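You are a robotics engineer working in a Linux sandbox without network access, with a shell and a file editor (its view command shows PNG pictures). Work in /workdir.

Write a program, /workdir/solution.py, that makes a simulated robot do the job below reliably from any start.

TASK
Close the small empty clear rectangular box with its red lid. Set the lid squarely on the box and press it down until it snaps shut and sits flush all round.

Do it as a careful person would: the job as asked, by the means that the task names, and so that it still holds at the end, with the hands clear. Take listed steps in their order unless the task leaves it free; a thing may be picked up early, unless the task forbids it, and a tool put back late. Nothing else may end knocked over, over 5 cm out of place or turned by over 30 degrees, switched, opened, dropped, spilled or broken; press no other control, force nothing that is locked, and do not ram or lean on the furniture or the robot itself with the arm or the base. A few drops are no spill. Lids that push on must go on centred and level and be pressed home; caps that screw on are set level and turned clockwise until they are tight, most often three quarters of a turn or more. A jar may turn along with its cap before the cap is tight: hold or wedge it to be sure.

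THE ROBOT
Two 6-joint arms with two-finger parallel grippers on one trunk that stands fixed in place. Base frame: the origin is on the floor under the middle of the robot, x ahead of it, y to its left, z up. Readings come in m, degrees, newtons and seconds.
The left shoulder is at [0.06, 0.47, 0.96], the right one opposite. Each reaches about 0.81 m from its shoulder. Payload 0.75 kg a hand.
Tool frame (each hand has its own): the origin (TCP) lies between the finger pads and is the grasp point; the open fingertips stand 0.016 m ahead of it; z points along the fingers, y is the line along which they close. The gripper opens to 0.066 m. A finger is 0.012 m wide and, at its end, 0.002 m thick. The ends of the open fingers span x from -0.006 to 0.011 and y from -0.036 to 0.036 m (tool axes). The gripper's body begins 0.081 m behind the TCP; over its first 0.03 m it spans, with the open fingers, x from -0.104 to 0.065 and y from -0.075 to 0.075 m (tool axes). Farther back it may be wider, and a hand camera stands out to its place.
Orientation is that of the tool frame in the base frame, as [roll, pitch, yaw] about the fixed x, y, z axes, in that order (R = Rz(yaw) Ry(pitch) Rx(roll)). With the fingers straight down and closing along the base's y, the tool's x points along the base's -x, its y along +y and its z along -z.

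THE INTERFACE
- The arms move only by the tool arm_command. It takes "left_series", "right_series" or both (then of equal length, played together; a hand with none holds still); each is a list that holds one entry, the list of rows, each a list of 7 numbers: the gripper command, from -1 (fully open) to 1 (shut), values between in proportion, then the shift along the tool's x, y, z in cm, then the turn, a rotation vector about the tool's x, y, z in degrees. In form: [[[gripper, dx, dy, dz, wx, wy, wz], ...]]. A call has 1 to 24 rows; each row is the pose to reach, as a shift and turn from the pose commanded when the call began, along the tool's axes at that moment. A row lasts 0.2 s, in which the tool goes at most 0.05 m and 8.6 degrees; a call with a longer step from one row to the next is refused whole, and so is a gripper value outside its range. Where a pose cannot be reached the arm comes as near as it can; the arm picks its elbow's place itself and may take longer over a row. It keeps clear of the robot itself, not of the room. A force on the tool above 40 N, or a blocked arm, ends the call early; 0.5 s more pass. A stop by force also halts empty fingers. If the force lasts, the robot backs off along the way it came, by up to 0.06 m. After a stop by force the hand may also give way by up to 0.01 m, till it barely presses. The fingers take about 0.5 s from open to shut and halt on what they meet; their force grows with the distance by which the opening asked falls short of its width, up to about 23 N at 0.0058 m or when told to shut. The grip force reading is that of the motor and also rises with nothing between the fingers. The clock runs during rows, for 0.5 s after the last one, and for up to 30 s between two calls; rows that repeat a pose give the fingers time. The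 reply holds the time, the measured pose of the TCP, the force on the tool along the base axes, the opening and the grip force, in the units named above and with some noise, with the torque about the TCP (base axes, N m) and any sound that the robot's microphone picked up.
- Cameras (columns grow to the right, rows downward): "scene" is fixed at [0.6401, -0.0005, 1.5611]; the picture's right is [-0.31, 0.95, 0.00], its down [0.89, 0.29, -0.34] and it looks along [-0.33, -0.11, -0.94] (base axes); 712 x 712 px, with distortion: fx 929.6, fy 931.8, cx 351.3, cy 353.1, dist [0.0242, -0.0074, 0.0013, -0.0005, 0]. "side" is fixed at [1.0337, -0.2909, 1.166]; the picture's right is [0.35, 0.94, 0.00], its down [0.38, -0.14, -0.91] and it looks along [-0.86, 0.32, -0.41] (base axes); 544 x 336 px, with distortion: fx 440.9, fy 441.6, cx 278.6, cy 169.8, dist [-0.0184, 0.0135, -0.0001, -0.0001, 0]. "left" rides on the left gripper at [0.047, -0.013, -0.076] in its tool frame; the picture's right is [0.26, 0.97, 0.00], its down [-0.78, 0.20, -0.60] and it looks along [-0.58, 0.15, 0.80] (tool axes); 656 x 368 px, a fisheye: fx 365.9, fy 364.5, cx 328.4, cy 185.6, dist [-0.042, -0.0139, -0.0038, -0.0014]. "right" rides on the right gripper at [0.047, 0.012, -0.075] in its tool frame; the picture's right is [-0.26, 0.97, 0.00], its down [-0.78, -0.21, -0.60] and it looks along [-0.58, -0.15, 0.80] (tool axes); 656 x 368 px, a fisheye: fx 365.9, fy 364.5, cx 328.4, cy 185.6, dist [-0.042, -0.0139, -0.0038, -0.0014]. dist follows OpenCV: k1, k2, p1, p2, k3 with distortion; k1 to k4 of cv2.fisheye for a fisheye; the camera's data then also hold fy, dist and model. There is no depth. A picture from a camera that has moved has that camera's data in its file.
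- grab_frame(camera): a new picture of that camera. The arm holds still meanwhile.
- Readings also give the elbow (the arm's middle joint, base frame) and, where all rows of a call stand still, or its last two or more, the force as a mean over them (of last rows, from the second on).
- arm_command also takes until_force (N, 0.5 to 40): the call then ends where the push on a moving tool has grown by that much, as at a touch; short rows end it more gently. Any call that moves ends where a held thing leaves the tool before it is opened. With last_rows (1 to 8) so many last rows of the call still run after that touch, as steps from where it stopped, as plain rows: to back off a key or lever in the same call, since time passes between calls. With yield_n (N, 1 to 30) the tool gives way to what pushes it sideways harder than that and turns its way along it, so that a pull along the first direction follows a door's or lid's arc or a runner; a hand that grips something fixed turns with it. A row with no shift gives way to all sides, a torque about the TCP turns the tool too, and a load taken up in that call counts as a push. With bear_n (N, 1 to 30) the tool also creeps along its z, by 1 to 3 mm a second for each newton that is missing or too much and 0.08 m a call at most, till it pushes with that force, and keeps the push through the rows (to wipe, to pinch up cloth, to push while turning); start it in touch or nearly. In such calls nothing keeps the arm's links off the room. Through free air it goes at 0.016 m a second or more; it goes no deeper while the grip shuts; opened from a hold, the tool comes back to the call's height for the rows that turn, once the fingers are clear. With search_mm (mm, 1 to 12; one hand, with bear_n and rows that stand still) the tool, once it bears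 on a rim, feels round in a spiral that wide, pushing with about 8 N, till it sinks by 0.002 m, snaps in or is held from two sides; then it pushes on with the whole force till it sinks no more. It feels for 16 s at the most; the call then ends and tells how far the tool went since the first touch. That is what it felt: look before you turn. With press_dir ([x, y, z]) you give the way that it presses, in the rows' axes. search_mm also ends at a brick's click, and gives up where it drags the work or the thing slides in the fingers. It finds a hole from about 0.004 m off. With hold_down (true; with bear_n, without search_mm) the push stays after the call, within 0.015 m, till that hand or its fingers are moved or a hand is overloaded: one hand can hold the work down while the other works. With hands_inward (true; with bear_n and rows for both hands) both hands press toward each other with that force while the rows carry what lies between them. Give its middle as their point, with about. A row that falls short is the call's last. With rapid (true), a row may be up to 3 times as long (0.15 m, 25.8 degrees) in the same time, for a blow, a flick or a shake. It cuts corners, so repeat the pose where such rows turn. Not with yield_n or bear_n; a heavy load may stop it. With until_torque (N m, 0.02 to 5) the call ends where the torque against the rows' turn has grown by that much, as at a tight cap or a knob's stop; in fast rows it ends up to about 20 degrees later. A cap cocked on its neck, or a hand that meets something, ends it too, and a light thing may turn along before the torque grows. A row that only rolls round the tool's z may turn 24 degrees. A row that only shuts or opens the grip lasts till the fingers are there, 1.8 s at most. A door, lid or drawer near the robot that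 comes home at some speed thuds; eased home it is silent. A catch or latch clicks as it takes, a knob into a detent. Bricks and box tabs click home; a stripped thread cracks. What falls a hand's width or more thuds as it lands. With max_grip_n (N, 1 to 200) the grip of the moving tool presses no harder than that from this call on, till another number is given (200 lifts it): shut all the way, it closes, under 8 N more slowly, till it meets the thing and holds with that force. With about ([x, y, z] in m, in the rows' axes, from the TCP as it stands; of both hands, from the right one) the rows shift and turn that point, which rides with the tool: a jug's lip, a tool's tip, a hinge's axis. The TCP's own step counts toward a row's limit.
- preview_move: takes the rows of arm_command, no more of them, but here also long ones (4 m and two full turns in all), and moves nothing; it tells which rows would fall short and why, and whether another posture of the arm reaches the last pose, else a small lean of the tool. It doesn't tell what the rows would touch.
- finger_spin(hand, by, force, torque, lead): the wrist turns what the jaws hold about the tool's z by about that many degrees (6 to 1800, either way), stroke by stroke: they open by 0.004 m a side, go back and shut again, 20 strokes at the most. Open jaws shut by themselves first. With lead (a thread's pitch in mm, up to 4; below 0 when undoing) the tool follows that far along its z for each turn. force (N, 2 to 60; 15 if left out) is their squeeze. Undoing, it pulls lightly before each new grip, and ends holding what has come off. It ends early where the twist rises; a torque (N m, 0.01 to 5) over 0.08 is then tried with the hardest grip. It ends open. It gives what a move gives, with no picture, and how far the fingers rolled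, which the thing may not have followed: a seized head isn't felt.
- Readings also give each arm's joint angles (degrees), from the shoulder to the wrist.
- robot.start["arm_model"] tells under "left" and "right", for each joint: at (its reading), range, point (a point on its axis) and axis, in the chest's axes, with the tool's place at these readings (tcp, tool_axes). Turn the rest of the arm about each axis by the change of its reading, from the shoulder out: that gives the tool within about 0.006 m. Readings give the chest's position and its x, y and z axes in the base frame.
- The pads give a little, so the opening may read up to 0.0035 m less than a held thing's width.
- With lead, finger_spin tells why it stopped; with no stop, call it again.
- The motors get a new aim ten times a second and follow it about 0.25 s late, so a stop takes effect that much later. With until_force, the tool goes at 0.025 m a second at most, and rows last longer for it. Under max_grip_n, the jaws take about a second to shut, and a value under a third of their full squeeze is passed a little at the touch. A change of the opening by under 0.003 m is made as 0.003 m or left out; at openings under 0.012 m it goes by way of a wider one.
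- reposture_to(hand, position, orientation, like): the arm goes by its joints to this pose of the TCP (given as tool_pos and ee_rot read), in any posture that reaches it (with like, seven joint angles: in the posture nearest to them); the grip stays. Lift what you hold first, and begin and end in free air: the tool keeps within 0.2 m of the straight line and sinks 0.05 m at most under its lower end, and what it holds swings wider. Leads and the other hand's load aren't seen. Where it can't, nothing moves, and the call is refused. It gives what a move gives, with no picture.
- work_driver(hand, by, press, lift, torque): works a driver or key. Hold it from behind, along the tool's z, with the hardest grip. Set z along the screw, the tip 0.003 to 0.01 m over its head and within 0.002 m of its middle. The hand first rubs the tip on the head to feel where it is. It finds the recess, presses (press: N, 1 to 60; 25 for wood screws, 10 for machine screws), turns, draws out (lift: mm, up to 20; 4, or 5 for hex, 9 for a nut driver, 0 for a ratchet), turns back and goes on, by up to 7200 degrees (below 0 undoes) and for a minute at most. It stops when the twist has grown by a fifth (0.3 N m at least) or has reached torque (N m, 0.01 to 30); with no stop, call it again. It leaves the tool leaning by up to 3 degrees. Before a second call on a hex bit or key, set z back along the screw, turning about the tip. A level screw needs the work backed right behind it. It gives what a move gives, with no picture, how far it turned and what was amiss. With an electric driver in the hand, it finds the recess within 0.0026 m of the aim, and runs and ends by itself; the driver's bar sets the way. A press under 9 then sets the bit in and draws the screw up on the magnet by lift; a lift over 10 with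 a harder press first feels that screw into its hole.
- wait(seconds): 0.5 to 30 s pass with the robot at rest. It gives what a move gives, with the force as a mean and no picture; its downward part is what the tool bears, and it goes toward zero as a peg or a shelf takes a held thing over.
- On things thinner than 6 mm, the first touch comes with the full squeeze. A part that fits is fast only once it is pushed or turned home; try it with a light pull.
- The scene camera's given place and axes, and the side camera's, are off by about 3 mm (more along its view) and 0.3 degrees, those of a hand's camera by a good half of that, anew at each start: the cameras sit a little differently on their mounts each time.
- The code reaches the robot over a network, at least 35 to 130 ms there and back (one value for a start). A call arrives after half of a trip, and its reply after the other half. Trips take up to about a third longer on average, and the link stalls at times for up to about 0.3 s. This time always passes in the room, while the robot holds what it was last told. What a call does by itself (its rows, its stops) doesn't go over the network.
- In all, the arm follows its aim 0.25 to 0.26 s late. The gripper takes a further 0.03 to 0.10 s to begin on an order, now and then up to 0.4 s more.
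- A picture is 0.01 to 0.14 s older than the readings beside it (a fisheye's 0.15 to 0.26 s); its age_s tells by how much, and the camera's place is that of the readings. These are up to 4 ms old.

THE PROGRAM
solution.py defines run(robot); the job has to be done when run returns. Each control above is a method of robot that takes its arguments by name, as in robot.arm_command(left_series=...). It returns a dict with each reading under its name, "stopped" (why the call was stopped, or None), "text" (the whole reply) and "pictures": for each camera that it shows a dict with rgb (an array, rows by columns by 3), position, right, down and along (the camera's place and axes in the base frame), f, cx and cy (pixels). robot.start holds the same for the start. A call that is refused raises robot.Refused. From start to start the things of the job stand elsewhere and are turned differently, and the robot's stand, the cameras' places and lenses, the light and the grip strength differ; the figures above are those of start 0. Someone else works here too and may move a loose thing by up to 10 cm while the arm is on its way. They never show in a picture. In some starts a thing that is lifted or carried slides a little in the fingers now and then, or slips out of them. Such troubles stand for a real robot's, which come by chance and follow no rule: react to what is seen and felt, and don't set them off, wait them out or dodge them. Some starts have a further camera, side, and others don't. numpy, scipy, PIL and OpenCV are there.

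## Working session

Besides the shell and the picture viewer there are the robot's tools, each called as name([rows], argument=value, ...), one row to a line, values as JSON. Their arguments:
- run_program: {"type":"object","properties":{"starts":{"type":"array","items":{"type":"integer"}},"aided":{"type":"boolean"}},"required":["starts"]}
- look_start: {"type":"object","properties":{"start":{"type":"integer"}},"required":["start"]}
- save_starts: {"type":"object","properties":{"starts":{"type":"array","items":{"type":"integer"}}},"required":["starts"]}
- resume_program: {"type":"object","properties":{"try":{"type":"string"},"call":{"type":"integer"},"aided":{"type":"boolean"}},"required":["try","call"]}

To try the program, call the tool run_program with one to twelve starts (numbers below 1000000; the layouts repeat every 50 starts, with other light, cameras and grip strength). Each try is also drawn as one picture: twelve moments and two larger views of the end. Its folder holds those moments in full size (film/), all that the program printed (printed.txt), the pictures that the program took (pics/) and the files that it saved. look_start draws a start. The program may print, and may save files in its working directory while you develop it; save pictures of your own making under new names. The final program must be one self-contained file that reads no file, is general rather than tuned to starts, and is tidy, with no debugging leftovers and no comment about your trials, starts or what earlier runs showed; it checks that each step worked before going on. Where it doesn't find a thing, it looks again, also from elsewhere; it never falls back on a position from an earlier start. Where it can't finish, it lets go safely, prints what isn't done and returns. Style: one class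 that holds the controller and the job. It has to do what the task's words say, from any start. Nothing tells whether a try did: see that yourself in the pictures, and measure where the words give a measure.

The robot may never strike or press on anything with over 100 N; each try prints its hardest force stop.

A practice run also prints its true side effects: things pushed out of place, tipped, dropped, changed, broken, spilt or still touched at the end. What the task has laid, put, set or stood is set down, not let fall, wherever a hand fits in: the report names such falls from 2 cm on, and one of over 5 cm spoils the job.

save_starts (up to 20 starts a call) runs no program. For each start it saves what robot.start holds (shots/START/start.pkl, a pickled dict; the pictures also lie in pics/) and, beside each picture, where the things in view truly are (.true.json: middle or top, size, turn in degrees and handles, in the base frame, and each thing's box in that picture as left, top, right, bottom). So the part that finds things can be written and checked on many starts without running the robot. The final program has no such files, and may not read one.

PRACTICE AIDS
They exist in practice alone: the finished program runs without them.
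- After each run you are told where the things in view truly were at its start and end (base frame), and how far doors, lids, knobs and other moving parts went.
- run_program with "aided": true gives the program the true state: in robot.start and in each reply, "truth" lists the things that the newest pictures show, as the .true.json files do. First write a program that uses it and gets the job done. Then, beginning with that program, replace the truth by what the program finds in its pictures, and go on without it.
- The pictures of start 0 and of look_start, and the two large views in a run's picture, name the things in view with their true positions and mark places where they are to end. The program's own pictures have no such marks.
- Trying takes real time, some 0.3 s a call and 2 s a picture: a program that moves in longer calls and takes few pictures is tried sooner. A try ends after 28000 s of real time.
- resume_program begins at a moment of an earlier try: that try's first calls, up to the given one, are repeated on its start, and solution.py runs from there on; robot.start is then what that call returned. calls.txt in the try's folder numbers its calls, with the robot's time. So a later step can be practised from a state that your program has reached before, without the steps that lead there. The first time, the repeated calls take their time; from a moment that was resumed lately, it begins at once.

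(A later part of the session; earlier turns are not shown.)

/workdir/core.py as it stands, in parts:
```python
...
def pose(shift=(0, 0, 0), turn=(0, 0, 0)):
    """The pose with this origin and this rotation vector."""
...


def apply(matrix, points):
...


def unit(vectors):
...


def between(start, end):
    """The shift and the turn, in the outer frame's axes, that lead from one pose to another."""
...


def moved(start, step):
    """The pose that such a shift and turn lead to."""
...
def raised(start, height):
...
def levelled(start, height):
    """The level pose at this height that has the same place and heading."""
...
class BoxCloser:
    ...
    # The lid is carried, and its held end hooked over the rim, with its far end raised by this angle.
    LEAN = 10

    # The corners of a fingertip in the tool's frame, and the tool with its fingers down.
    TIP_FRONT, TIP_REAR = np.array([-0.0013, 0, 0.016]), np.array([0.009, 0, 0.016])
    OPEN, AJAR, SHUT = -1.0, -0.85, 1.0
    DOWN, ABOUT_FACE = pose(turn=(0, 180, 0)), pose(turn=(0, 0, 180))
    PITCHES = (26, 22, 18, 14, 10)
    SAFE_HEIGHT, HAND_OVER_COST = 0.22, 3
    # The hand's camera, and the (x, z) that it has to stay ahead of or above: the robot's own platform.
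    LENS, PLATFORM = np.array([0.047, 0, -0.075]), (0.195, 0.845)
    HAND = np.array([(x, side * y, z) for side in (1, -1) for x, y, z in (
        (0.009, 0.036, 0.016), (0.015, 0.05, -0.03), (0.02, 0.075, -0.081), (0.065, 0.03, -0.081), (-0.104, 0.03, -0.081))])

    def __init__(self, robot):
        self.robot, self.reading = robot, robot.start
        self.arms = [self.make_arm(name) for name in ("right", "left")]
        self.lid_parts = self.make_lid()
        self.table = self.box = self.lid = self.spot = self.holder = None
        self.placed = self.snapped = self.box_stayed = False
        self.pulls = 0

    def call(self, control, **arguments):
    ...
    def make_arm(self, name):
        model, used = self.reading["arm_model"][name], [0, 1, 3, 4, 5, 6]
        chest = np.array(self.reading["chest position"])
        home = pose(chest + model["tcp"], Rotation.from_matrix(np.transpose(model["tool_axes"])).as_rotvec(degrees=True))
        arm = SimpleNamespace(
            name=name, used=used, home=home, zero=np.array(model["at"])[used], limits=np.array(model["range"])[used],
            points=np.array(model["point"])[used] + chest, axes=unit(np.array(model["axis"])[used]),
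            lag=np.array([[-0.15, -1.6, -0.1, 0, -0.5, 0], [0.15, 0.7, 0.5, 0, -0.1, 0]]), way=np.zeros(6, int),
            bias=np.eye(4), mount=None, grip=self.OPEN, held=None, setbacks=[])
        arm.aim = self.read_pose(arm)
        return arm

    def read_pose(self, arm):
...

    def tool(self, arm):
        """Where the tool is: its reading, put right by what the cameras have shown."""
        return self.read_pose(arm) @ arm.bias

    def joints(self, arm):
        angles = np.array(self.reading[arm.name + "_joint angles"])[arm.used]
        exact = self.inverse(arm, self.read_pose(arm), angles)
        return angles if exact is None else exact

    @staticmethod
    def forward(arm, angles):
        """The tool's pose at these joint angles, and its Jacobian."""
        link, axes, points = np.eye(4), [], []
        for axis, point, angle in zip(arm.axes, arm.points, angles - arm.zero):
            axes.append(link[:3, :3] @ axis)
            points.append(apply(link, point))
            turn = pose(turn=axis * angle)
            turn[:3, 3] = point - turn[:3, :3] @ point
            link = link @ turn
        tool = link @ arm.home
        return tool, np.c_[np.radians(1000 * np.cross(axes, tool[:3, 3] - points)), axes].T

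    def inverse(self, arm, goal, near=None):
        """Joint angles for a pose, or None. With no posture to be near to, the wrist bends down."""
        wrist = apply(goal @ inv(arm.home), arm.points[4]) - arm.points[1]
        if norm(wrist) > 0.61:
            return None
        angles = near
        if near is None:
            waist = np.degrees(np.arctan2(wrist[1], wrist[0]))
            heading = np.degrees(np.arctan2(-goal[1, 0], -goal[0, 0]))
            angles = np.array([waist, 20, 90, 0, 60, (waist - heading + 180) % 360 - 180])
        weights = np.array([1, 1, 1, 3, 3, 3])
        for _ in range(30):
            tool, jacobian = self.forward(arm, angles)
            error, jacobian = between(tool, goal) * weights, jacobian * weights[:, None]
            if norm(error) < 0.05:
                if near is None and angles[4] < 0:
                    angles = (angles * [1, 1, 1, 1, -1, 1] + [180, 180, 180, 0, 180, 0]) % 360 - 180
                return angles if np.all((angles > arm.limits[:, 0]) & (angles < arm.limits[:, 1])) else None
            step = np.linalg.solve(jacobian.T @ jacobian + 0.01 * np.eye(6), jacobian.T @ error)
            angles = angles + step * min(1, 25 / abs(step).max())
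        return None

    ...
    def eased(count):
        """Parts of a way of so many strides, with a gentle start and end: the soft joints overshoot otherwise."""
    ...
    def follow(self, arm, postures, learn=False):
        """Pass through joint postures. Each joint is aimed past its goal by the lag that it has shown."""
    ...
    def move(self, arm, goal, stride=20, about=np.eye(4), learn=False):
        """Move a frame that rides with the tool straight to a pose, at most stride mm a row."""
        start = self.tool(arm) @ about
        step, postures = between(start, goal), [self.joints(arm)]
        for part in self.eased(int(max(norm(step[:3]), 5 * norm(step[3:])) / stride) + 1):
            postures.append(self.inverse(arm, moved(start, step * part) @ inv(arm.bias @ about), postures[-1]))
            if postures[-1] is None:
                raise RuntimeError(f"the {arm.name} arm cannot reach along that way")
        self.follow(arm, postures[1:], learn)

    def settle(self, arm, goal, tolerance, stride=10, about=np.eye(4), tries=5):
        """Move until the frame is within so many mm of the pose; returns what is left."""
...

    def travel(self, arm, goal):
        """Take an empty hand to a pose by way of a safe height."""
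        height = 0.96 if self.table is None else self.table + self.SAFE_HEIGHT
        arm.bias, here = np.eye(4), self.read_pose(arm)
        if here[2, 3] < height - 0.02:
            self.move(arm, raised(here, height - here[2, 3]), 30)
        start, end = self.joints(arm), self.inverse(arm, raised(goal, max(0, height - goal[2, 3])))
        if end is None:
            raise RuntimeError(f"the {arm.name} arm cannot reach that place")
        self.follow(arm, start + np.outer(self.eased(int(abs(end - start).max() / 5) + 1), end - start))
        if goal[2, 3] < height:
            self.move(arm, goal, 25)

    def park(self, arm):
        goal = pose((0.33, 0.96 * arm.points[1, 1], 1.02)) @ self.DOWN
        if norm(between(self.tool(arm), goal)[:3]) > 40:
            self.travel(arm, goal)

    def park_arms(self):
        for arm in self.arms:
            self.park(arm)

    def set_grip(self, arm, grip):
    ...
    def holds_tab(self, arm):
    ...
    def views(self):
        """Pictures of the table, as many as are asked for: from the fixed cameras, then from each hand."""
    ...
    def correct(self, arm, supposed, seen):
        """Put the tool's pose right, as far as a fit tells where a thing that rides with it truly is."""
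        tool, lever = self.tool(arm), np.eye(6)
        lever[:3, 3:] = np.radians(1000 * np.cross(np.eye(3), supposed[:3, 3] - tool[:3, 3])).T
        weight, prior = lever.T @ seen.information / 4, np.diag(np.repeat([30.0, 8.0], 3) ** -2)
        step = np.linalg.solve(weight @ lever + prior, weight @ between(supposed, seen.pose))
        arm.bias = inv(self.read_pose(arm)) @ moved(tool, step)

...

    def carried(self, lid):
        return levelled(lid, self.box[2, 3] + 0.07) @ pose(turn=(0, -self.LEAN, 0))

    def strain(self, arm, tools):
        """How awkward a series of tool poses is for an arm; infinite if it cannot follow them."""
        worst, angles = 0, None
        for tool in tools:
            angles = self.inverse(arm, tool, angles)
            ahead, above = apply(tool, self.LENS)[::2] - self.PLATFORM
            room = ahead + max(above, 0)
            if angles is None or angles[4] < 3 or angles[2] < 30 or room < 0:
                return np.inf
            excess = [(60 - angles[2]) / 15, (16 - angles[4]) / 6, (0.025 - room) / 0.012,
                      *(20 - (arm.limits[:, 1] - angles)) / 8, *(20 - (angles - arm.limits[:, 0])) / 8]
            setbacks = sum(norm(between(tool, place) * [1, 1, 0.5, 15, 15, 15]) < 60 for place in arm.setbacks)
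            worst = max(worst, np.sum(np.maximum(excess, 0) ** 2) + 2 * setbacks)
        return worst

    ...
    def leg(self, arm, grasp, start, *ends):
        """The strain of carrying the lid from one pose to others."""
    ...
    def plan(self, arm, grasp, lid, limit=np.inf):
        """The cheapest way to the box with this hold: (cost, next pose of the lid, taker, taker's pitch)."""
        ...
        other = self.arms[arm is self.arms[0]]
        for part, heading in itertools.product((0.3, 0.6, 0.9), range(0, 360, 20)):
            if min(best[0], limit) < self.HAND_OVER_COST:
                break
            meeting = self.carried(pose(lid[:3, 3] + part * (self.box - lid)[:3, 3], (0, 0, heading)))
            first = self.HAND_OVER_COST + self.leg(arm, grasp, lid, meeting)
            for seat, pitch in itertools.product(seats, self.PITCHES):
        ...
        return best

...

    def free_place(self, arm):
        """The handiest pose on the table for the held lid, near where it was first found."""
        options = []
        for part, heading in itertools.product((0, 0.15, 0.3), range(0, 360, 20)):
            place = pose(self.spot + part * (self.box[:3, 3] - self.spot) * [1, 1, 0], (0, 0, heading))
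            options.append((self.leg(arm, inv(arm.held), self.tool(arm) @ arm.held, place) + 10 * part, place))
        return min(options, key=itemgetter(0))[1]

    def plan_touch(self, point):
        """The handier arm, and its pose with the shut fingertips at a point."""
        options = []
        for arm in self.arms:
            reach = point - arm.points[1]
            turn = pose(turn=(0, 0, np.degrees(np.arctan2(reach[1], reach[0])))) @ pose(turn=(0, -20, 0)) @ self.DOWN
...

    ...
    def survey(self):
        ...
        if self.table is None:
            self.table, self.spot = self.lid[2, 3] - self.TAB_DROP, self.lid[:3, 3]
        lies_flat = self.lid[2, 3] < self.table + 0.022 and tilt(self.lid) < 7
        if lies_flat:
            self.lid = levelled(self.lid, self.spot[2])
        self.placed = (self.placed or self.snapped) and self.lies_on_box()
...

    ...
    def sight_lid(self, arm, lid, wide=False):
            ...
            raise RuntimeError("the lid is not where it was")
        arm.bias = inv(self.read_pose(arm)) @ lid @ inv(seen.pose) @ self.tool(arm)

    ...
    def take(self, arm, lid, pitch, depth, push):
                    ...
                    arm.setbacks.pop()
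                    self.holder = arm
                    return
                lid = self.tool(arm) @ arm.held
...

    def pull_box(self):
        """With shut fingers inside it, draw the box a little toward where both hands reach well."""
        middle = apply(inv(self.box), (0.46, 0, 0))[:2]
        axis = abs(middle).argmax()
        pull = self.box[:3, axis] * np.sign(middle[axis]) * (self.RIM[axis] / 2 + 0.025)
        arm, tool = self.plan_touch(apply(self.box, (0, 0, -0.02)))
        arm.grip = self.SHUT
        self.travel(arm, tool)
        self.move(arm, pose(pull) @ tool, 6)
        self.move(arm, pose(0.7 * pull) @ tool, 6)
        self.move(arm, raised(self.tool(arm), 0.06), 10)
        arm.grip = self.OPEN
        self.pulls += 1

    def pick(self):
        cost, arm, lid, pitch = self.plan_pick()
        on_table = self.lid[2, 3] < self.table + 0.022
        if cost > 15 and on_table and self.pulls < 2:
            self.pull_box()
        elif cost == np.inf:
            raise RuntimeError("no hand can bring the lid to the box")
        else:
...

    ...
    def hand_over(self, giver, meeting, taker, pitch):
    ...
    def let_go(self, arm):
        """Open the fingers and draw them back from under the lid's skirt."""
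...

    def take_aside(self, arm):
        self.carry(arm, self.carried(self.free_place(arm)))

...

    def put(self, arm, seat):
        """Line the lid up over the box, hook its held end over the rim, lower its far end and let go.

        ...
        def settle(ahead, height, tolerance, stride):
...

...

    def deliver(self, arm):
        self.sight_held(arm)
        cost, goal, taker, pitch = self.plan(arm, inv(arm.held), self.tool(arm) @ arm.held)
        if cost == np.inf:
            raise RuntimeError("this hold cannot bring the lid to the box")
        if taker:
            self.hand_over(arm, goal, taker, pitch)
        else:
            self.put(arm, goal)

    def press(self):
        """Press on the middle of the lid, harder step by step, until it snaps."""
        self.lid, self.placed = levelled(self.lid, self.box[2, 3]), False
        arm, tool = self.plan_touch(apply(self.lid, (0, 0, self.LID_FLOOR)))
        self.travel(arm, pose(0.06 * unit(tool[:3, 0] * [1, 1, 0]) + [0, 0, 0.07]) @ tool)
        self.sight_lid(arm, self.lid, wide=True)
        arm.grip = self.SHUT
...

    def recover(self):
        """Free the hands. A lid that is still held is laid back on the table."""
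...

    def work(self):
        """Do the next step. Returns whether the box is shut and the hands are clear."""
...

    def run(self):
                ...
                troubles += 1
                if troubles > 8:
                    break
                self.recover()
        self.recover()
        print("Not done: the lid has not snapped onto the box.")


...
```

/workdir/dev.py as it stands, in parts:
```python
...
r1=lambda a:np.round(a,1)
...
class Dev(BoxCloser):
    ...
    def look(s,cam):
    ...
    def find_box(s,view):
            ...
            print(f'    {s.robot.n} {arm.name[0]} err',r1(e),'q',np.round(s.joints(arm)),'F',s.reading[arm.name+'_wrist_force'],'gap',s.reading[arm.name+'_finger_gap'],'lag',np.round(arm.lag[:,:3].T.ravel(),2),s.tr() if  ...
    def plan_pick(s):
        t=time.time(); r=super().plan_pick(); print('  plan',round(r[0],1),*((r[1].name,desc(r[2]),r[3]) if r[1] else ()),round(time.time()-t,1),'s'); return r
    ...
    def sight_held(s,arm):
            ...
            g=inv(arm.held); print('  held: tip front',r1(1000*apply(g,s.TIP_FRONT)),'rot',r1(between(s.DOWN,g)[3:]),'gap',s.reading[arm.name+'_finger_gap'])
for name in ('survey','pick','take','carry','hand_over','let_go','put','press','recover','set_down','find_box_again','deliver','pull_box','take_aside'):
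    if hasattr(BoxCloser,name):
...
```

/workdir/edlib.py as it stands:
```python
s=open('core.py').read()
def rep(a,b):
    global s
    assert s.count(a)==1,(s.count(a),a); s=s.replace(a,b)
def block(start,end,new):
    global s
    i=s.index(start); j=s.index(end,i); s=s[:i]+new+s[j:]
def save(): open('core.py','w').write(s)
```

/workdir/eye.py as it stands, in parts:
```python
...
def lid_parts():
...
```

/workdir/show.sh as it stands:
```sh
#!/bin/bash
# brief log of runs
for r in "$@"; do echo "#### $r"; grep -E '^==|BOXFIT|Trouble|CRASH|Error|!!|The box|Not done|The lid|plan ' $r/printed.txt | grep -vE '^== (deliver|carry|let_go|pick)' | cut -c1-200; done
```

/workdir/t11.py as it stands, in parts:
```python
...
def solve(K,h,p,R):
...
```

```bash
cd /workdir && cp core.py core_v3.py && cat > ed5.py <<'E'
from edlib import *
rep('''    SAFE_HEIGHT, HAND_OVER_COST = 0.22, 3
''','''    SAFE_HEIGHT, HAND_OVER_COST = 0.22, 3
    MIDDLE = np.array([0.45, 0, 0])  # Both hands reach well here.
''')
rep('''            bias=np.eye(4), mount=None,''','''            offsets=np.zeros(6), bias=np.eye(4), mount=None,''')
block('''    def tool(self, arm):''','''    def joints(self''','''    def tool(self, arm):
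        """Where the tool is: its reading, put right by what the cameras have shown."""
        return self.forward(arm, self.joints(arm) + arm.offsets)[0] @ arm.bias

    def calibrate(self, arm, tool):
        """Take this for the tool's true pose. Most of the difference is put down to the joints."""
        angles = self.joints(arm)
        read, jacobian = self.forward(arm, angles)
        weighted, prior = jacobian.T / np.repeat([4, 0.7], 3) ** 2, np.diag(np.array([1, 1, 1.5, 2.5, 2.5, 2.5]) ** -2)
        arm.offsets = np.linalg.solve(weighted @ jacobian + prior, weighted @ between(read, tool))
        arm.bias = inv(self.forward(arm, angles + arm.offsets)[0]) @ tool

''')
rep('''    def inverse(self, arm, goal, near=None):
        """Joint angles for a pose, or None. With no posture to be near to, the wrist bends down."""
        wrist = apply(goal @ inv(arm.home), arm.points[4]) - arm.points[1]
''','''    @staticmethod
    def reach(arm, tool):
        """The way from the shoulder to the wrist."""
        return apply(tool @ inv(arm.home), arm.points[4]) - arm.points[1]

    def inverse(self, arm, goal, near=None):
        """Joint angles for a pose, or None. With no posture to be near to, the wrist bends down."""
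        wrist = self.reach(arm, goal)
''')
rep('''        step, postures = between(start, goal), [self.joints(arm)]''','''        step, postures = between(start, goal), [self.joints(arm) + arm.offsets]''')
rep('''        self.follow(arm, postures[1:], learn)''','''        self.follow(arm, postures[1:] - arm.offsets, learn)''')
block('''    def travel(self, arm, goal):''','''    def park(self''','''    def aloft(self, arm, tool):
        """The pose above this one at a safe height, drawn in if the arm would be stretched there."""
        height = 0.96 if self.table is None else self.table + self.SAFE_HEIGHT
        tool = raised(tool, max(0, height - tool[2, 3]))
        wrist = self.reach(arm, tool)
        return pose(unit(wrist) * min(0, 0.56 - norm(wrist))) @ tool

    def travel(self, arm, goal):
        """Take an empty hand to a pose by way of a safe height."""
        arm.offsets, arm.bias = np.zeros(6), np.eye(4)
        here, above = self.tool(arm), self.aloft(arm, goal)
        if self.aloft(arm, here)[2, 3] > here[2, 3] + 0.02:
            self.move(arm, self.aloft(arm, here), 30)
        start, end = self.joints(arm), self.inverse(arm, above)
        if end is None:
            raise RuntimeError(f"the {arm.name} arm cannot reach that place")
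        self.follow(arm, start + np.outer(self.eased(int(abs(end - start).max() / 5) + 1), end - start))
        if not np.allclose(above, goal):
            self.move(arm, goal, 25)

''')
rep('''        arm.bias = inv(self.read_pose(arm)) @ moved(tool, step)''','''        self.calibrate(arm, moved(tool, step))''')
rep('''        arm.bias = inv(self.read_pose(arm)) @ lid @ inv(seen.pose) @ self.tool(arm)''','''        self.calibrate(arm, lid @ inv(seen.pose) @ self.tool(arm))''')
rep('''            if angles is None or angles[4] < 3 or angles[2] < 30 or room < 0:''','''            if angles is None or angles[4] < 6 or angles[2] < 35 or room < 0:''')
rep('''[(60 - angles[2]) / 15, (16 - angles[4]) / 6,''','''[(64 - angles[2]) / 11, (22 - angles[4]) / 7,''')
block('''        for part, heading in itertools.product((0.3, 0.6, 0.9)''','''            first = self.HAND''','''        places = [lid[:3, 3] + part * (self.box - lid)[:3, 3] for part in (0.45, 0.9)] + [self.MIDDLE]
        for place, heading, lean in itertools.product(places, range(0, 360, 20), (self.LEAN, 0)):
            if min(best[0], limit) < self.HAND_OVER_COST:
                break
            meeting = self.carried(pose(place, (0, 0, heading)), lean)
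''')
rep('''    def carried(self, lid):
        return levelled(lid, self.box[2, 3] + 0.07) @ pose(turn=(0, -self.LEAN, 0))''','''    def carried(self, lid, lean=LEAN):
        return levelled(lid, self.box[2, 3] + 0.07) @ pose(turn=(0, -lean, 0))''')
save()
E
python3 ed5.py && python3 t23.py
```

```text
0 lid [ 0.601 -0.177] 45 box [ 0.519 -0.037] -63 C 3.2 1.6s right 22 3.1 -> 80 ('left', 22, array([0.45, 0.  ])) True
1 lid [ 0.53  -0.177] 45 box [ 0.439 -0.046] 126 C 2.0 0.0s right 18 1.4 -> 126 None True
2 lid [ 0.46  -0.177] 45 box [0.453 0.059] -142 C 2.2 0.3s right 14 0.3 -> 38 None True
3 lid [ 0.53  -0.177] 45 box [0.397 0.04 ] -22 C 4.0 2.8s right 18 3.5 -> 100 ('left', 22, array([ 0.47, -0.08])) True
4 lid [ 0.53  -0.177] 45 box [0.434 0.05 ] 34 C 0.6 0.3s right 18 0.1 -> 34 None True
5 lid [ 0.495 -0.141] 45 box [ 0.396 -0.027] -31 C 3.3 1.1s right 18 2.5 -> -31 None True
6 lid [ 0.53  -0.177] 45 box [0.438 0.038] 132 C 5.7 3.9s right 18 5.2 -> 80 ('left', 14, array([0.45, 0.  ])) True
7 lid [ 0.35 -0.1 ] 180 box [0.346 0.11 ] -106 C 10.1 0.5s right 10 4.9 -> 74 None True
8 lid [ 0.53  -0.177] 45 box [0.395 0.025] -36 C 4.7 3.9s right 18 4.2 -> 100 ('left', 18, array([0.41, 0.  ])) True
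9 lid [ 0.495 -0.141] 45 box [0.367 0.142] 69 C 1.0 0.3s right 18 0.3 -> 69 None True
10 lid [ 0.495 -0.141] 45 box [0.346 0.156] -89 C 1.6 0.3s right 18 0.8 -> 91 None True
11 lid [ 0.53  -0.106] 45 box [0.355 0.127] -87 C 0.6 0.0s right 18 0.1 -> 93 None True
12 lid [ 0.53  -0.106] 45 box [0.371 0.052] -78 C 0.7 0.0s right 18 0.1 -> 102 None True
13 lid [ 0.53  -0.106] 45 box [0.395 0.043] -139 C 0.5 0.3s right 18 0.0 -> 41 None True
14 none 2.8
15 lid [ 0.53  -0.177] 45 box [0.419 0.07 ] 152 C 4.6 3.3s right 18 4.1 -> 100 ('left', 18, array([0.45, 0.  ])) True
16 lid [ 0.53  -0.177] 45 box [ 0.485 -0.038] 59 C 0.6 0.0s right 18 0.1 -> 59 None True
17 lid [ 0.53  -0.177] 45 box [0.37  0.093] 126 C 8.3 7.1s right 18 7.8 -> 80 ('left', 10, array([0.45, 0.  ])) True
18 lid [ 0.495 -0.141] 45 box [0.397 0.093] 150 C 5.6 4.5s right 18 4.9 -> 120 ('left', 22, array([ 0.45, -0.04])) True
19 lid [ 0.566 -0.141] 45 box [0.465 0.116] 150 C 5.6 4.1s right 22 5.6 -> 100 ('left', 14, array([0.45, 0.  ])) True
20 lid [ 0.53  -0.177] 45 box [0.39  0.107] 179 C 4.5 3.3s right 18 4.0 -> 100 ('left', 22, array([ 0.47, -0.05])) True
21 lid [ 0.53  -0.177] 45 box [ 0.386 -0.031] -58 C 0.8 0.0s right 18 0.3 -> 122 None True
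22 lid [ 0.53  -0.106] 45 box [0.415 0.105] 164 C 4.5 3.4s right 18 4.0 -> 100 ('left', 18, array([ 0.48, -0.01])) True
23 lid [ 0.53  -0.177] 45 box [0.525 0.013] 43 C 0.5 0.0s right 18 0.0 -> 43 None True
24 lid [ 0.566 -0.141] 45 box [0.416 0.078] 58 C 0.5 0.3s right 18 0.0 -> 58 None True
25 lid [ 0.35 -0.1 ] 180 box [0.354 0.097] 35 C 10.5 0.6s right 10 5.3 -> 35 None True
26 lid [ 0.566 -0.141] 45 box [0.396 0.051] -170 C 0.5 0.0s right 22 0.5 -> 10 None True
27 lid [ 0.53  -0.106] 45 box [0.359 0.059] -51 C 2.8 0.0s right 22 2.6 -> 129 None True
28 lid [ 0.53  -0.106] 45 box [0.418 0.185] -42 C 9.5 5.2s right 18 9.0 -> 100 ('left', 10, array([0.45, 0.  ])) True
29 lid [ 0.53  -0.177] 45 box [0.366 0.083] -72 C 0.7 0.0s right 18 0.2 -> 108 None True
```

```bash
cd /workdir && cat > ed6.py <<'E'
from edlib import *
rep('''        self.pulls = 0
''','''        self.pulls = self.hitches = 0
''')
rep('''    def park_arms(self):
        for arm in self.arms:
            self.park(arm)
''','''    def free_arms(self):
        return [arm for arm in self.arms if arm is not self.holder]

    def park_arms(self):
        for arm in self.free_arms():
            self.park(arm)

    def swing(self, arm, angle):
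        """Turn the whole arm outward about its base."""
        turn = np.eye(6)[0] * angle * np.sign(arm.points[1, 1])
        self.follow(arm, self.joints(arm) + np.outer(self.eased(round(abs(angle) / 2.5)), turn))
''')
rep('''        for arm in self.arms:
            for x, inward in''','''        for arm in self.free_arms():
            for x, inward in''')
block('''    def free_place(self, arm):''','''    def plan_touch(''','''    def free_place(self, arm):
        """Where the held lid can be laid: where it was found, across the box or, failing these, right below."""
        lid, spot = self.tool(arm) @ arm.held, pose((0.01, 0, 0)) @ self.spot
        across = [self.box @ pose((0, 0, self.RIM_HEIGHT + self.BEAD[1]), (0, 0, angle)) for angle in (60, 90, 120)]
        taken = np.all(abs(apply(inv(self.box) @ spot, self.lid_parts[0])[:, :2]) < np.array(self.RIM[:2]) / 2, 1).any()
        over_box = norm((lid - self.box)[:2, 3]) < 0.09
        options = [(50, levelled(lid, (across[0] if over_box else spot)[2, 3]))]
        for extra, place in [(100 * taken, spot)] + [(5, place) for place in across]:
            for end in (place, place @ self.ABOUT_FACE):
                options.append((extra + self.leg(arm, inv(arm.held), lid, end), end))
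        return min(options, key=itemgetter(0))[1]

''')
rep('''        options = []
        for arm in self.arms:
            reach = point''','''        options = []
        for arm in self.free_arms():
            reach = point''')
rep('''            self.table, self.spot = self.lid[2, 3] - self.TAB_DROP, self.lid[:3, 3]''','''            self.table, self.spot = self.lid[2, 3] - self.TAB_DROP, levelled(self.lid, self.lid[2, 3])''')
rep('''            self.lid = levelled(self.lid, self.spot[2])''','''            self.lid = levelled(self.lid, self.spot[2, 3])''')
rep('''                    self.holder = arm
''','''                    self.holder, self.hitches = arm, 0
''')
block('''    def pull_box(self):''','''    def pick(self):''','''    def pull_box(self):
        """With shut fingers inside it, draw the box a little toward where both hands reach well."""
        middle = apply(inv(self.box), self.MIDDLE)[:2]
        axis = abs(middle).argmax()
        pull = self.box[:3, axis] * np.sign(middle[axis]) * (self.RIM[axis] / 2 + 0.02)
        arm, tool = self.plan_touch(apply(self.box, (0, 0, -0.02)))
        self.pulls += 1
        self.travel(arm, pose(0.06 * unit(tool[:3, 0] * [1, 1, 0]) + [0, 0, 0.12]) @ tool)
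        seen = self.find_box(self.look(arm.name))
        if seen is not None:
            tool = pose((seen - self.box)[:3, 3]) @ tool
        arm.grip = self.SHUT
        self.move(arm, raised(tool, 0.06), 15)
        self.settle(arm, tool, 4)
        self.move(arm, pose(pull) @ tool, 6)
        self.move(arm, pose(0.7 * pull) @ tool, 6)
        self.move(arm, raised(self.tool(arm), 0.06), 10)
        arm.grip = self.OPEN
        self.park(arm)

''')
block('''    def take_aside(self, arm):''','''    def put(self''','''    def lay_down(self, arm):
        place = self.free_place(arm)
        for goal in (self.carried(self.tool(arm) @ arm.held), self.carried(place), raised(place, 0.002)):
            self.move(arm, goal, 10, arm.held)
        self.let_go(arm)

    def find_box_again(self, arm, pull=False):
        """Look for the box with the lid held out of the way; if asked, the free hand draws it nearer first."""
        self.move(arm, self.aloft(arm, self.tool(arm)), 15)
        self.swing(arm, 28)
        try:
            if pull:
                self.pull_box()
            box = next((box for box in map(self.find_box, self.views()) if box is not None), None)
            self.park_arms()
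        finally:
            self.swing(arm, -28)
        if box is None:
            raise RuntimeError("the box is not to be seen")
        self.box_stayed = min(norm(between(self.box, seat)) for seat in (box, box @ self.ABOUT_FACE)) < 4
        self.box = box

''')
block('''    def deliver(self, arm):''','''    def press(self):''','''    def deliver(self, arm):
        self.sight_held(arm)
        cost, goal, taker, pitch = self.plan(arm, inv(arm.held), self.tool(arm) @ arm.held)
        if cost > 20 and self.pulls < 2:
            self.find_box_again(arm, pull=True)
        elif cost == np.inf:
            self.lay_down(arm)
        else:
            arm.setbacks.append(goal @ inv(arm.held))
            if taker:
                self.hand_over(arm, goal, taker, pitch)
            else:
                self.put(arm, goal)
            arm.setbacks.pop()

''')
block('''    def recover(self):''','''    def work(self):''','''    def recover(self, for_good=False):
        """Free the hands after a trouble. A hand that still has the lid keeps it for another try or two."""
        if self.holder and (self.placed or not self.holds_tab(self.holder)):
            self.holder = None
        for arm in self.free_arms():
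            with suppress(RuntimeError):
                if arm.grip != self.OPEN:
                    self.let_go(arm)
            with suppress(RuntimeError):
                self.park(arm)
        self.hitches += 1
        if self.holder and (for_good or self.hitches > 3):
            with suppress(RuntimeError):
                self.lay_down(self.holder)
                self.park_arms()

''')
rep('''                if troubles > 8:
                    break
                self.recover()
        self.recover()
''','''                if troubles > 10:
                    break
                self.recover()
        self.recover(for_good=True)
''')
save()
E
python3 ed6.py && sed -i "s/'set_down','find_box_again'/'lay_down','find_box_again'/" dev.py && python3 - <<'E'
s=open('/workdir/dev.py').read()
s=s.replace("    def plan_pick(s):","    def calibrate(s,arm,tool):\n        super().calibrate(arm,tool); print('     cal',arm.name,r1(arm.offsets),'rest',r1(between(np.eye(4),arm.bias)))\n    def plan_pick(s):")
open('/workdir/dev.py','w').write(s)
E
python3 -c "import dev" && cat solution.py
```

```text
import sys; sys.path.insert(0,'/workdir')
from dev import *
def run(robot):
    try: Dev(robot).run()
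    except Exception as e: print('CRASH',traceback.format_exc())
    print('\n'*3000)
```

run_program(starts=[0,3,17,28,6,19], aided=true)

```text
start 0: the program ran to its end; ended at 188 s after 119 calls; force stops 0; side effects: none; picture: runs/021_start0/film.png
truly, at the start (base frame, m): sample box middle [0.519, -0.037, 0.75], turned -63.0 degrees; lid middle [0.601, -0.177, 0.738], turned -135.0 degrees; storage box middle [0.564, 0.416, 0.788], turned -129.0 degrees
truly, at the end (base frame, m): sample box middle [0.437, -0.012, 0.75], turned -62.0 degrees; storage box middle [0.564, 0.416, 0.788], turned -129.0 degrees
truly, parts that move: kitchen scale tare button slides from 0 (shut) to 2 (open) mm: -0 at the start, -0 to -0 on the way, -0 at the end

start 3: the program ran to its end; ended at 138 s after 81 calls; force stops 0; side effects: none; picture: runs/021_start3/film.png
truly, at the start (base frame, m): sample box middle [0.397, 0.04, 0.75], turned -22.0 degrees; storage box middle [0.493, 0.416, 0.788], turned -129.0 degrees; lid middle [0.53, -0.177, 0.738], turned -135.0 degrees; kitchen scale middle [0.75, 0.021, 0.729], turned -45.0 degrees
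truly, at the end (base frame, m): sample box middle [0.404, 0.036, 0.75], turned -21.0 degrees; storage box middle [0.493, 0.416, 0.788], turned -129.0 degrees; plastic dish middle [0.399, 0.724, 0.739], turned -135.0 degrees; cord lock without plunger middle [0.398, 0.741, 0.73], turned -95.0 degrees; cord lock middle [0.36, 0.75, 0.73], turned -125.0 degrees; cord lock middle [0.397, 0.781, 0.73], turned 65.0 degrees
truly, parts that move: black cord lock plunger slides from 0 (shut) to 3 (open) mm: -0 at the start, -0 to -0 on the way, -0 at the end; kitchen scale tare button slides from 0 (shut) to 2 (open) mm: -0 at the start, -0 to -0 on the way, -0 at the end

start 17: the program ran to its end; ended at 209 s after 130 calls; force stops 1, the hardest at 40 N; side effects: none; picture: runs/021_start17/film.png
truly, at the start (base frame, m): sample box middle [0.37, 0.093, 0.75], turned 126.0 degrees; storage box middle [0.494, 0.416, 0.788], turned -129.0 degrees; lid middle [0.53, -0.177, 0.738], turned -135.0 degrees
truly, at the end (base frame, m): sample box middle [0.375, 0.082, 0.75], turned 124.0 degrees; storage box middle [0.494, 0.416, 0.788], turned -129.0 degrees; plastic dish middle [0.399, 0.724, 0.739], turned -135.0 degrees; cord lock middle [0.36, 0.75, 0.73], turned -125.0 degrees; lid middle [0.375, 0.082, 0.779], turned -56.0 degrees
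truly, parts that move: black cord lock plunger slides from 0 (shut) to 3 (open) mm: -0 at the start, -0 to -0 on the way, -0 at the end; kitchen scale tare button slides from 0 (shut) to 2 (open) mm: -0 at the start, -0 to -0 on the way, -0 at the end

start 28: the program ran to its end; ended at 372 s after 222 calls; force stops 0; side effects: none; picture: runs/021_start28/film.png
truly, at the start (base frame, m): sample box middle [0.418, 0.185, 0.75], turned -42.0 degrees; lid middle [0.53, -0.106, 0.738], turned -135.0 degrees; storage box middle [0.494, 0.486, 0.788], turned -129.0 degrees; kitchen scale tare button middle [0.728, -0.008, 0.739], slid to -0.0 (shut 0.0, open 0.002)
truly, at the end (base frame, m): sample box middle [0.418, 0.185, 0.75], turned -42.0 degrees; storage box middle [0.494, 0.486, 0.788], turned -129.0 degrees; burred cord lock middle [0.373, 0.744, 0.73], turned -50.0 degrees; cord lock middle [0.45, 0.767, 0.73], turned -53.0 degrees
truly, parts that move: kitchen scale tare button slides from 0 (shut) to 2 (open) mm: -0 at the start, -0 to -0 on the way, -0 at the end

start 6: the program ran to its end; ended at 164 s after 102 calls; force stops 0; side effects: none; picture: runs/021_start6/film.png
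truly, at the start (base frame, m): sample box middle [0.438, 0.038, 0.75], turned 132.0 degrees; lid middle [0.53, -0.177, 0.738], turned -135.0 degrees; storage box middle [0.494, 0.416, 0.788], turned -129.0 degrees
truly, at the end (base frame, m): sample box middle [0.442, 0.034, 0.75], turned 132.0 degrees; storage box middle [0.494, 0.416, 0.788], turned -129.0 degrees
truly, parts that move: kitchen scale tare button slides from 0 (shut) to 2 (open) mm: -0 at the start, -0 to -0 on the way, -0 at the end

start 19: the program ran to its end; ended at 228 s after 145 calls; force stops 0; side effects: none; picture: runs/021_start19/film.png
truly, at the start (base frame, m): sample box middle [0.465, 0.116, 0.75], turned 150.0 degrees; storage box middle [0.529, 0.451, 0.788], turned -129.0 degrees; lid middle [0.566, -0.141, 0.738], turned -135.0 degrees
truly, at the end (base frame, m): sample box middle [0.476, 0.113, 0.75], turned 152.0 degrees; storage box middle [0.529, 0.451, 0.788], turned -129.0 degrees; plastic dish middle [0.434, 0.759, 0.739], turned -135.0 degrees; lid middle [0.476, 0.113, 0.779], turned -28.0 degrees
truly, parts that move: kitchen scale tare button slides from 0 (shut) to 2 (open) mm: -0 at the start, -0 to -0 on the way, -0 at the end
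```

```bash
cd /workdir && ./show.sh runs/021*
```

```text
#### runs/021_start0
== survey call 0 t 0.0
  plan 3.2 right [ 0.5968 -0.1739  0.7228] rpy [ 0.   0.  44.4] 22 1.5 s
== take call 3 t 6.1 right [ 0.5968 -0.1739  0.7228] rpy [ 0.   0.  44.4] 22 0 0.003
== hand_over call 21 t 34.6 right [0.45   0.     0.8348] rpy [ 0.  0. 80.] left 22
== take call 30 t 48.1 left [ 0.4503 -0.0017  0.8345] rpy [   0.1   -0.1 -100.1] 22 0.001 0.0015
Trouble: the left arm cannot reach that place
== recover call 30 t 48.1
== hand_over call 31 t 48.1 right [ 0.4794 -0.0155  0.8348] rpy [  0.   0. 100.] left 22
== take call 37 t 56.2 left [ 0.4804 -0.0152  0.8349] rpy [  0.1   0.2 -80. ] 22 0.001 0.0015
== put call 57 t 88.0 left [ 0.5151 -0.0321  0.7648] rpy [  0.    0.  -63.2]
  BOXFIT left wide share 0.22 d [16.2 -6.1 -6.4 -1.8  1.9 -4.2] rel [-16.3 -17.3  78.9   2.9  -9.1   3.8] true [53.2 67.8 66.5] yaw -1.0 tilt 10
== find_box_again call 65 t 96.2 left
== put call 70 t 106.5 left [ 0.4287 -0.003   0.7648] rpy [  0.    0.  -61.9]
  BOXFIT left wide share 0.78 d [-4.6 -0.6  0.1  3.8  5.8 -5. ] rel [-10.2  -1.2  68.3   3.6 -15.9   4.7] true [-6.2 -1.7 60.5] yaw 0.0 tilt 10
  BOXFIT left near share 0.61 d [ 0.7  0.7  2.1 -0.1 -0.6  0.3] rel [  7.3   1.2  54.8  -0.5 -10.   -0.1] true [ 9.3  1.4 48.5] yaw -4.0 tilt 5
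== find_box_again call 80 t 118.4 left
== put call 85 t 128.8 left [ 0.4288 -0.0026  0.7648] rpy [  0.    0.  -61.3]
  BOXFIT left wide share 0.76 d [ 0.4  0.3  7.3  0.1  0.1 -0.7] rel [-6.1 -1.3 61.1 -0.  -9.8  0.6] true [-8.1 -0.2 61.5] yaw 1.0 tilt 9
  BOXFIT left near share 0.74 d [-0.1  0.1 -0.2  0.   0.3 -0.1] rel [  7.5   0.5  57.    0.4 -10.4   0.4] true [ 5.4  1.7 56.5] yaw 0.0 tilt 10
== survey call 102 t 155.2
== press call 105 t 161.2
   !! 115 heard: snap
== survey call 116 t 181.9
The box is shut.
#### runs/021_start17
== survey call 0 t 0.0
  plan 8.6 right [ 0.5268 -0.1796  0.7273] rpy [ 0.   0.  44.7] 18 6.8 s
== take call 3 t 6.4 right [ 0.5268 -0.1796  0.7273] rpy [ 0.   0.  44.7] 18 0 0.003
== hand_over call 21 t 38.7 right [0.45   0.     0.8393] rpy [ 0.  0. 80.] left 10
== take call 31 t 53.0 left [ 0.4506 -0.0015  0.8376] rpy [   0.1   -0.3 -100.3] 10 0.001 0.0015
Trouble: the left arm cannot reach that place
== recover call 31 t 53.0
== put call 32 t 53.0 right [0.366  0.0925 0.7693] rpy [  0.    0.  125.2]
   !! 38 stopped in row 4 (right hand): the force on the tool passed its limit at 40 N (the readings are from after the stop); the commanded pose is now the measured one
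Trouble: the right arm was stopped: stopped in row 4 (right hand): the force on the tool passed its limit at 40 N (the readings are from after the stop); the commanded pose is now the measured one
== recover call 38 t 62.9
== put call 39 t 62.9 right [0.366  0.0925 0.7693] rpy [  0.    0.  125.2]
  BOXFIT right wide share 0.95 d [ 3.5  2.   6.2  2.2 -2.7 -1.2] rel [-4.7  0.4 62.6  3.9 -9.5  0.4] true [-5.8  0.3 61.5] yaw -1.0 tilt 9
  BOXFIT right near share 0.86 d [ 0.1 -0.8 -0.3 -0.1  0.1 -0.1] rel [ 7.1 -2.1 55.6 -0.4 -9.6  0.3] true [ 6.1 -1.7 54.5] yaw 0.0 tilt 9
== survey call 60 t 92.5
== press call 63 t 99.2
Trouble: the lid does not snap
== recover call 79 t 125.8
== survey call 81 t 130.9
  plan 4.8 left [0.3651 0.0923 0.7767] rpy [ -0.1   4.1 -55.9] 10 5.4 s
== take call 82 t 130.9 left [0.3651 0.0923 0.7767] rpy [ -0.1   4.1 -55.9] 10 0.001 0.002
== put call 97 t 156.8 left [0.3621 0.0899 0.7693] rpy [  0.    0.  -55.2]
  BOXFIT left wide share 0.97 d [6.2 1.9 4.3 0.8 0.4 0.2] rel [  5.9  -5.4  65.9  -0.6 -11.6  -0.3] true [ 3.8 -5.1 65.5] yaw 0.0 tilt 10
  BOXFIT left near share 0.89 d [ 0.4 -0.1  0.1  0.1  0.3 -0.1] rel [18.2 -0.7 55.8  0.4 -9.7  0.1] true [16.6 -0.6 54.5] yaw 0.0 tilt 9
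== survey call 112 t 178.4
== press call 115 t 183.5
   !! 126 heard: snap
== survey call 127 t 204.2
The box is shut.
#### runs/021_start19
== survey call 0 t 0.0
  plan 6.0 right [ 0.5607 -0.1443  0.7256] rpy [ 0.   0.  44.6] 22 6.5 s
== take call 3 t 6.0 right [ 0.5607 -0.1443  0.7256] rpy [ 0.   0.  44.6] 22 0 0.003
== hand_over call 31 t 51.1 right [0.45   0.     0.8376] rpy [  0.   0. 100.] left 14
== take call 41 t 66.8 left [ 0.4509 -0.0011  0.8372] rpy [  0.1  -0.5 -80.2] 14 0.001 0.0015
== put call 60 t 97.6 left [0.4622 0.115  0.7676] rpy [  0.    0.  -29.9]
  BOXFIT left wide share 0.95 d [ 4.5  6.7 -1.6  2.  -3.2  0.7] rel [ 5.5 -4.3 67.7 -3.7 -4.7 -0.4] true [ 6.4 -3.3 66.5] yaw 0.0 tilt 5
  BOXFIT left near share 0.61 d [-10.8  -0.7   8.    0.3   0.2  -0. ] rel [ 23.4   5.4  47.3  -0.3 -10.3   0.2] true [16.2  7.9 54.5] yaw 1.0 tilt 9
== find_box_again call 71 t 110.3 left
== put call 76 t 120.8 left [0.4622 0.114  0.7676] rpy [  0.    0.  -29.7]
  BOXFIT left wide share 0.85 d [ 4.7  2.4  1.3 -0.7 -4.6 -0.7] rel [ 1.4 -2.8 69.8 -1.5 -5.9  0.6] true [ 0.2 -2.2 69.5] yaw 1.0 tilt 6
  BOXFIT left near share 0.71 d [-7.1 -4.1 -4.9  0.4 -0.   0.8] rel [ 14.2   7.4  58.9  -0.6 -10.1  -0.4] true [13.4  8.8 58.5] yaw 1.0 tilt 11
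Trouble: something holds the left arm back
== recover call 89 t 138.6
== survey call 93 t 148.3
  plan 2.4 left [0.4715 0.1123 0.7782] rpy [  0.1   9.6 -28.1] 14 0.1 s
== take call 94 t 148.3 left [0.4715 0.1123 0.7782] rpy [  0.1   9.6 -28.1] 14 0.001 0.002
== put call 113 t 175.5 left [0.4599 0.1123 0.7676] rpy [  0.    0.  -29.8]
  BOXFIT left wide share 0.89 d [5.6 5.3 1.9 1.5 0.1 1.3] rel [ -0.4  -4.7  67.7  -1.1 -10.5  -1.2] true [-3.4 -4.1 68.5] yaw -1.0 tilt 11
  BOXFIT left near share 0.95 d [ 0.3 -0.4  0.   0.2 -0.1  0.3] rel [14.1 -0.6 54.3 -0.5 -9.8 -0.2] true [11.6 -0.6 55.5] yaw 0.0 tilt 10
== survey call 129 t 199.1
== press call 132 t 204.4
   !! 141 heard: snap
== survey call 142 t 222.4
The box is shut.
#### runs/021_start28
== survey call 0 t 0.0
Trouble: the box is not to be seen
== recover call 22 t 39.8
== survey call 22 t 39.8
Trouble: the box is not to be seen
== recover call 42 t 72.7
== survey call 42 t 72.7
Trouble: the box is not to be seen
== recover call 62 t 105.9
== survey call 62 t 105.9
Trouble: the box is not to be seen
== recover call 82 t 139.3
== survey call 82 t 139.3
Trouble: the box is not to be seen
== recover call 102 t 172.6
== survey call 102 t 172.6
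Trouble: the box is not to be seen
== recover call 122 t 205.9
== survey call 122 t 205.9
Trouble: the box is not to be seen
== recover call 142 t 239.1
== survey call 142 t 239.1
Trouble: the box is not to be seen
== recover call 162 t 272.2
== survey call 162 t 272.2
Trouble: the box is not to be seen
== recover call 182 t 305.7
== survey call 182 t 305.7
Trouble: the box is not to be seen
== recover call 202 t 339.0
== survey call 202 t 339.0
Trouble: the box is not to be seen
== recover call 222 t 372.4
Not done: the lid has not snapped onto the box.
#### runs/021_start3
== survey call 0 t 0.0
  plan 4.1 right [ 0.5302 -0.1817  0.7248] rpy [ 0.  0. 45.] 18 3.1 s
== take call 3 t 6.1 right [ 0.5302 -0.1817  0.7248] rpy [ 0.  0. 45.] 18 0 0.003
== hand_over call 19 t 32.8 right [ 0.4698 -0.083   0.8368] rpy [  0.   0. 120.] left 22
== take call 28 t 48.2 left [ 0.4706 -0.0841  0.836 ] rpy [ -0.1  -0.3 -60.2] 22 0.001 0.0015
== put call 47 t 79.4 left [0.3964 0.0365 0.7668] rpy [  0.    0.  -22.5]
  BOXFIT left wide share 0.89 d [ 1.5 -0.3 -4.5  1.2  2.1  1. ] rel [-10.8   0.8  75.   -0.6 -12.3  -1.1] true [-6.7  0.6 70.5] yaw -1.0 tilt 9
  BOXFIT left near share 0.81 d [-0.2  0.6  0.6 -0.4 -0.4  0.2] rel [ 6.9  2.  52.2  0.4 -9.6  0.2] true [ 8.7  2.3 47.5] yaw 1.0 tilt 7
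== survey call 64 t 105.2
== press call 67 t 111.0
   !! 77 heard: snap
== survey call 78 t 131.3
The box is shut.
#### runs/021_start6
== survey call 0 t 0.0
  plan 5.9 right [ 0.5297 -0.1738  0.7261] rpy [ 0.   0.  45.3] 18 5.5 s
== take call 3 t 6.0 right [ 0.5297 -0.1738  0.7261] rpy [ 0.   0.  45.3] 18 0 0.003
== hand_over call 29 t 48.5 right [0.45   0.     0.8381] rpy [ 0.  0. 80.] left 14
== take call 38 t 61.4 left [ 0.4512 -0.0013  0.8361] rpy [   0.2   -0.2 -100.3] 14 0.001 0.0015
Trouble: the left arm cannot reach that place
== recover call 38 t 61.4
== hand_over call 39 t 61.4 right [0.4448 0.0179 0.8381] rpy [  0. -10. 100.] left 14
== take call 45 t 69.5 left [0.4438 0.0189 0.8364] rpy [ -0.2  10.2 -79.8] 14 0.001 0.0015
== put call 65 t 100.2 left [0.4368 0.0409 0.7681] rpy [  0.   0. -48.]
  BOXFIT left wide share 0.98 d [-0.9  4.  -1.2  1.6  0.5  0.1] rel [  3.8   0.9  72.7  -0.7 -11.6   0.2] true [ 1.3  1.5 73.5] yaw 0.0 tilt 12
  BOXFIT left near share 0.93 d [ 0.  -0.4  0.1 -0.1  0.3  0.1] rel [ 15.8  -0.7  55.7   0.1 -10.4  -0.4] true [14.2 -0.7 55.5] yaw 0.0 tilt 10
== survey call 83 t 128.3
== press call 86 t 133.7
   !! 98 heard: snap
== survey call 99 t 157.2
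The box is shut.
```

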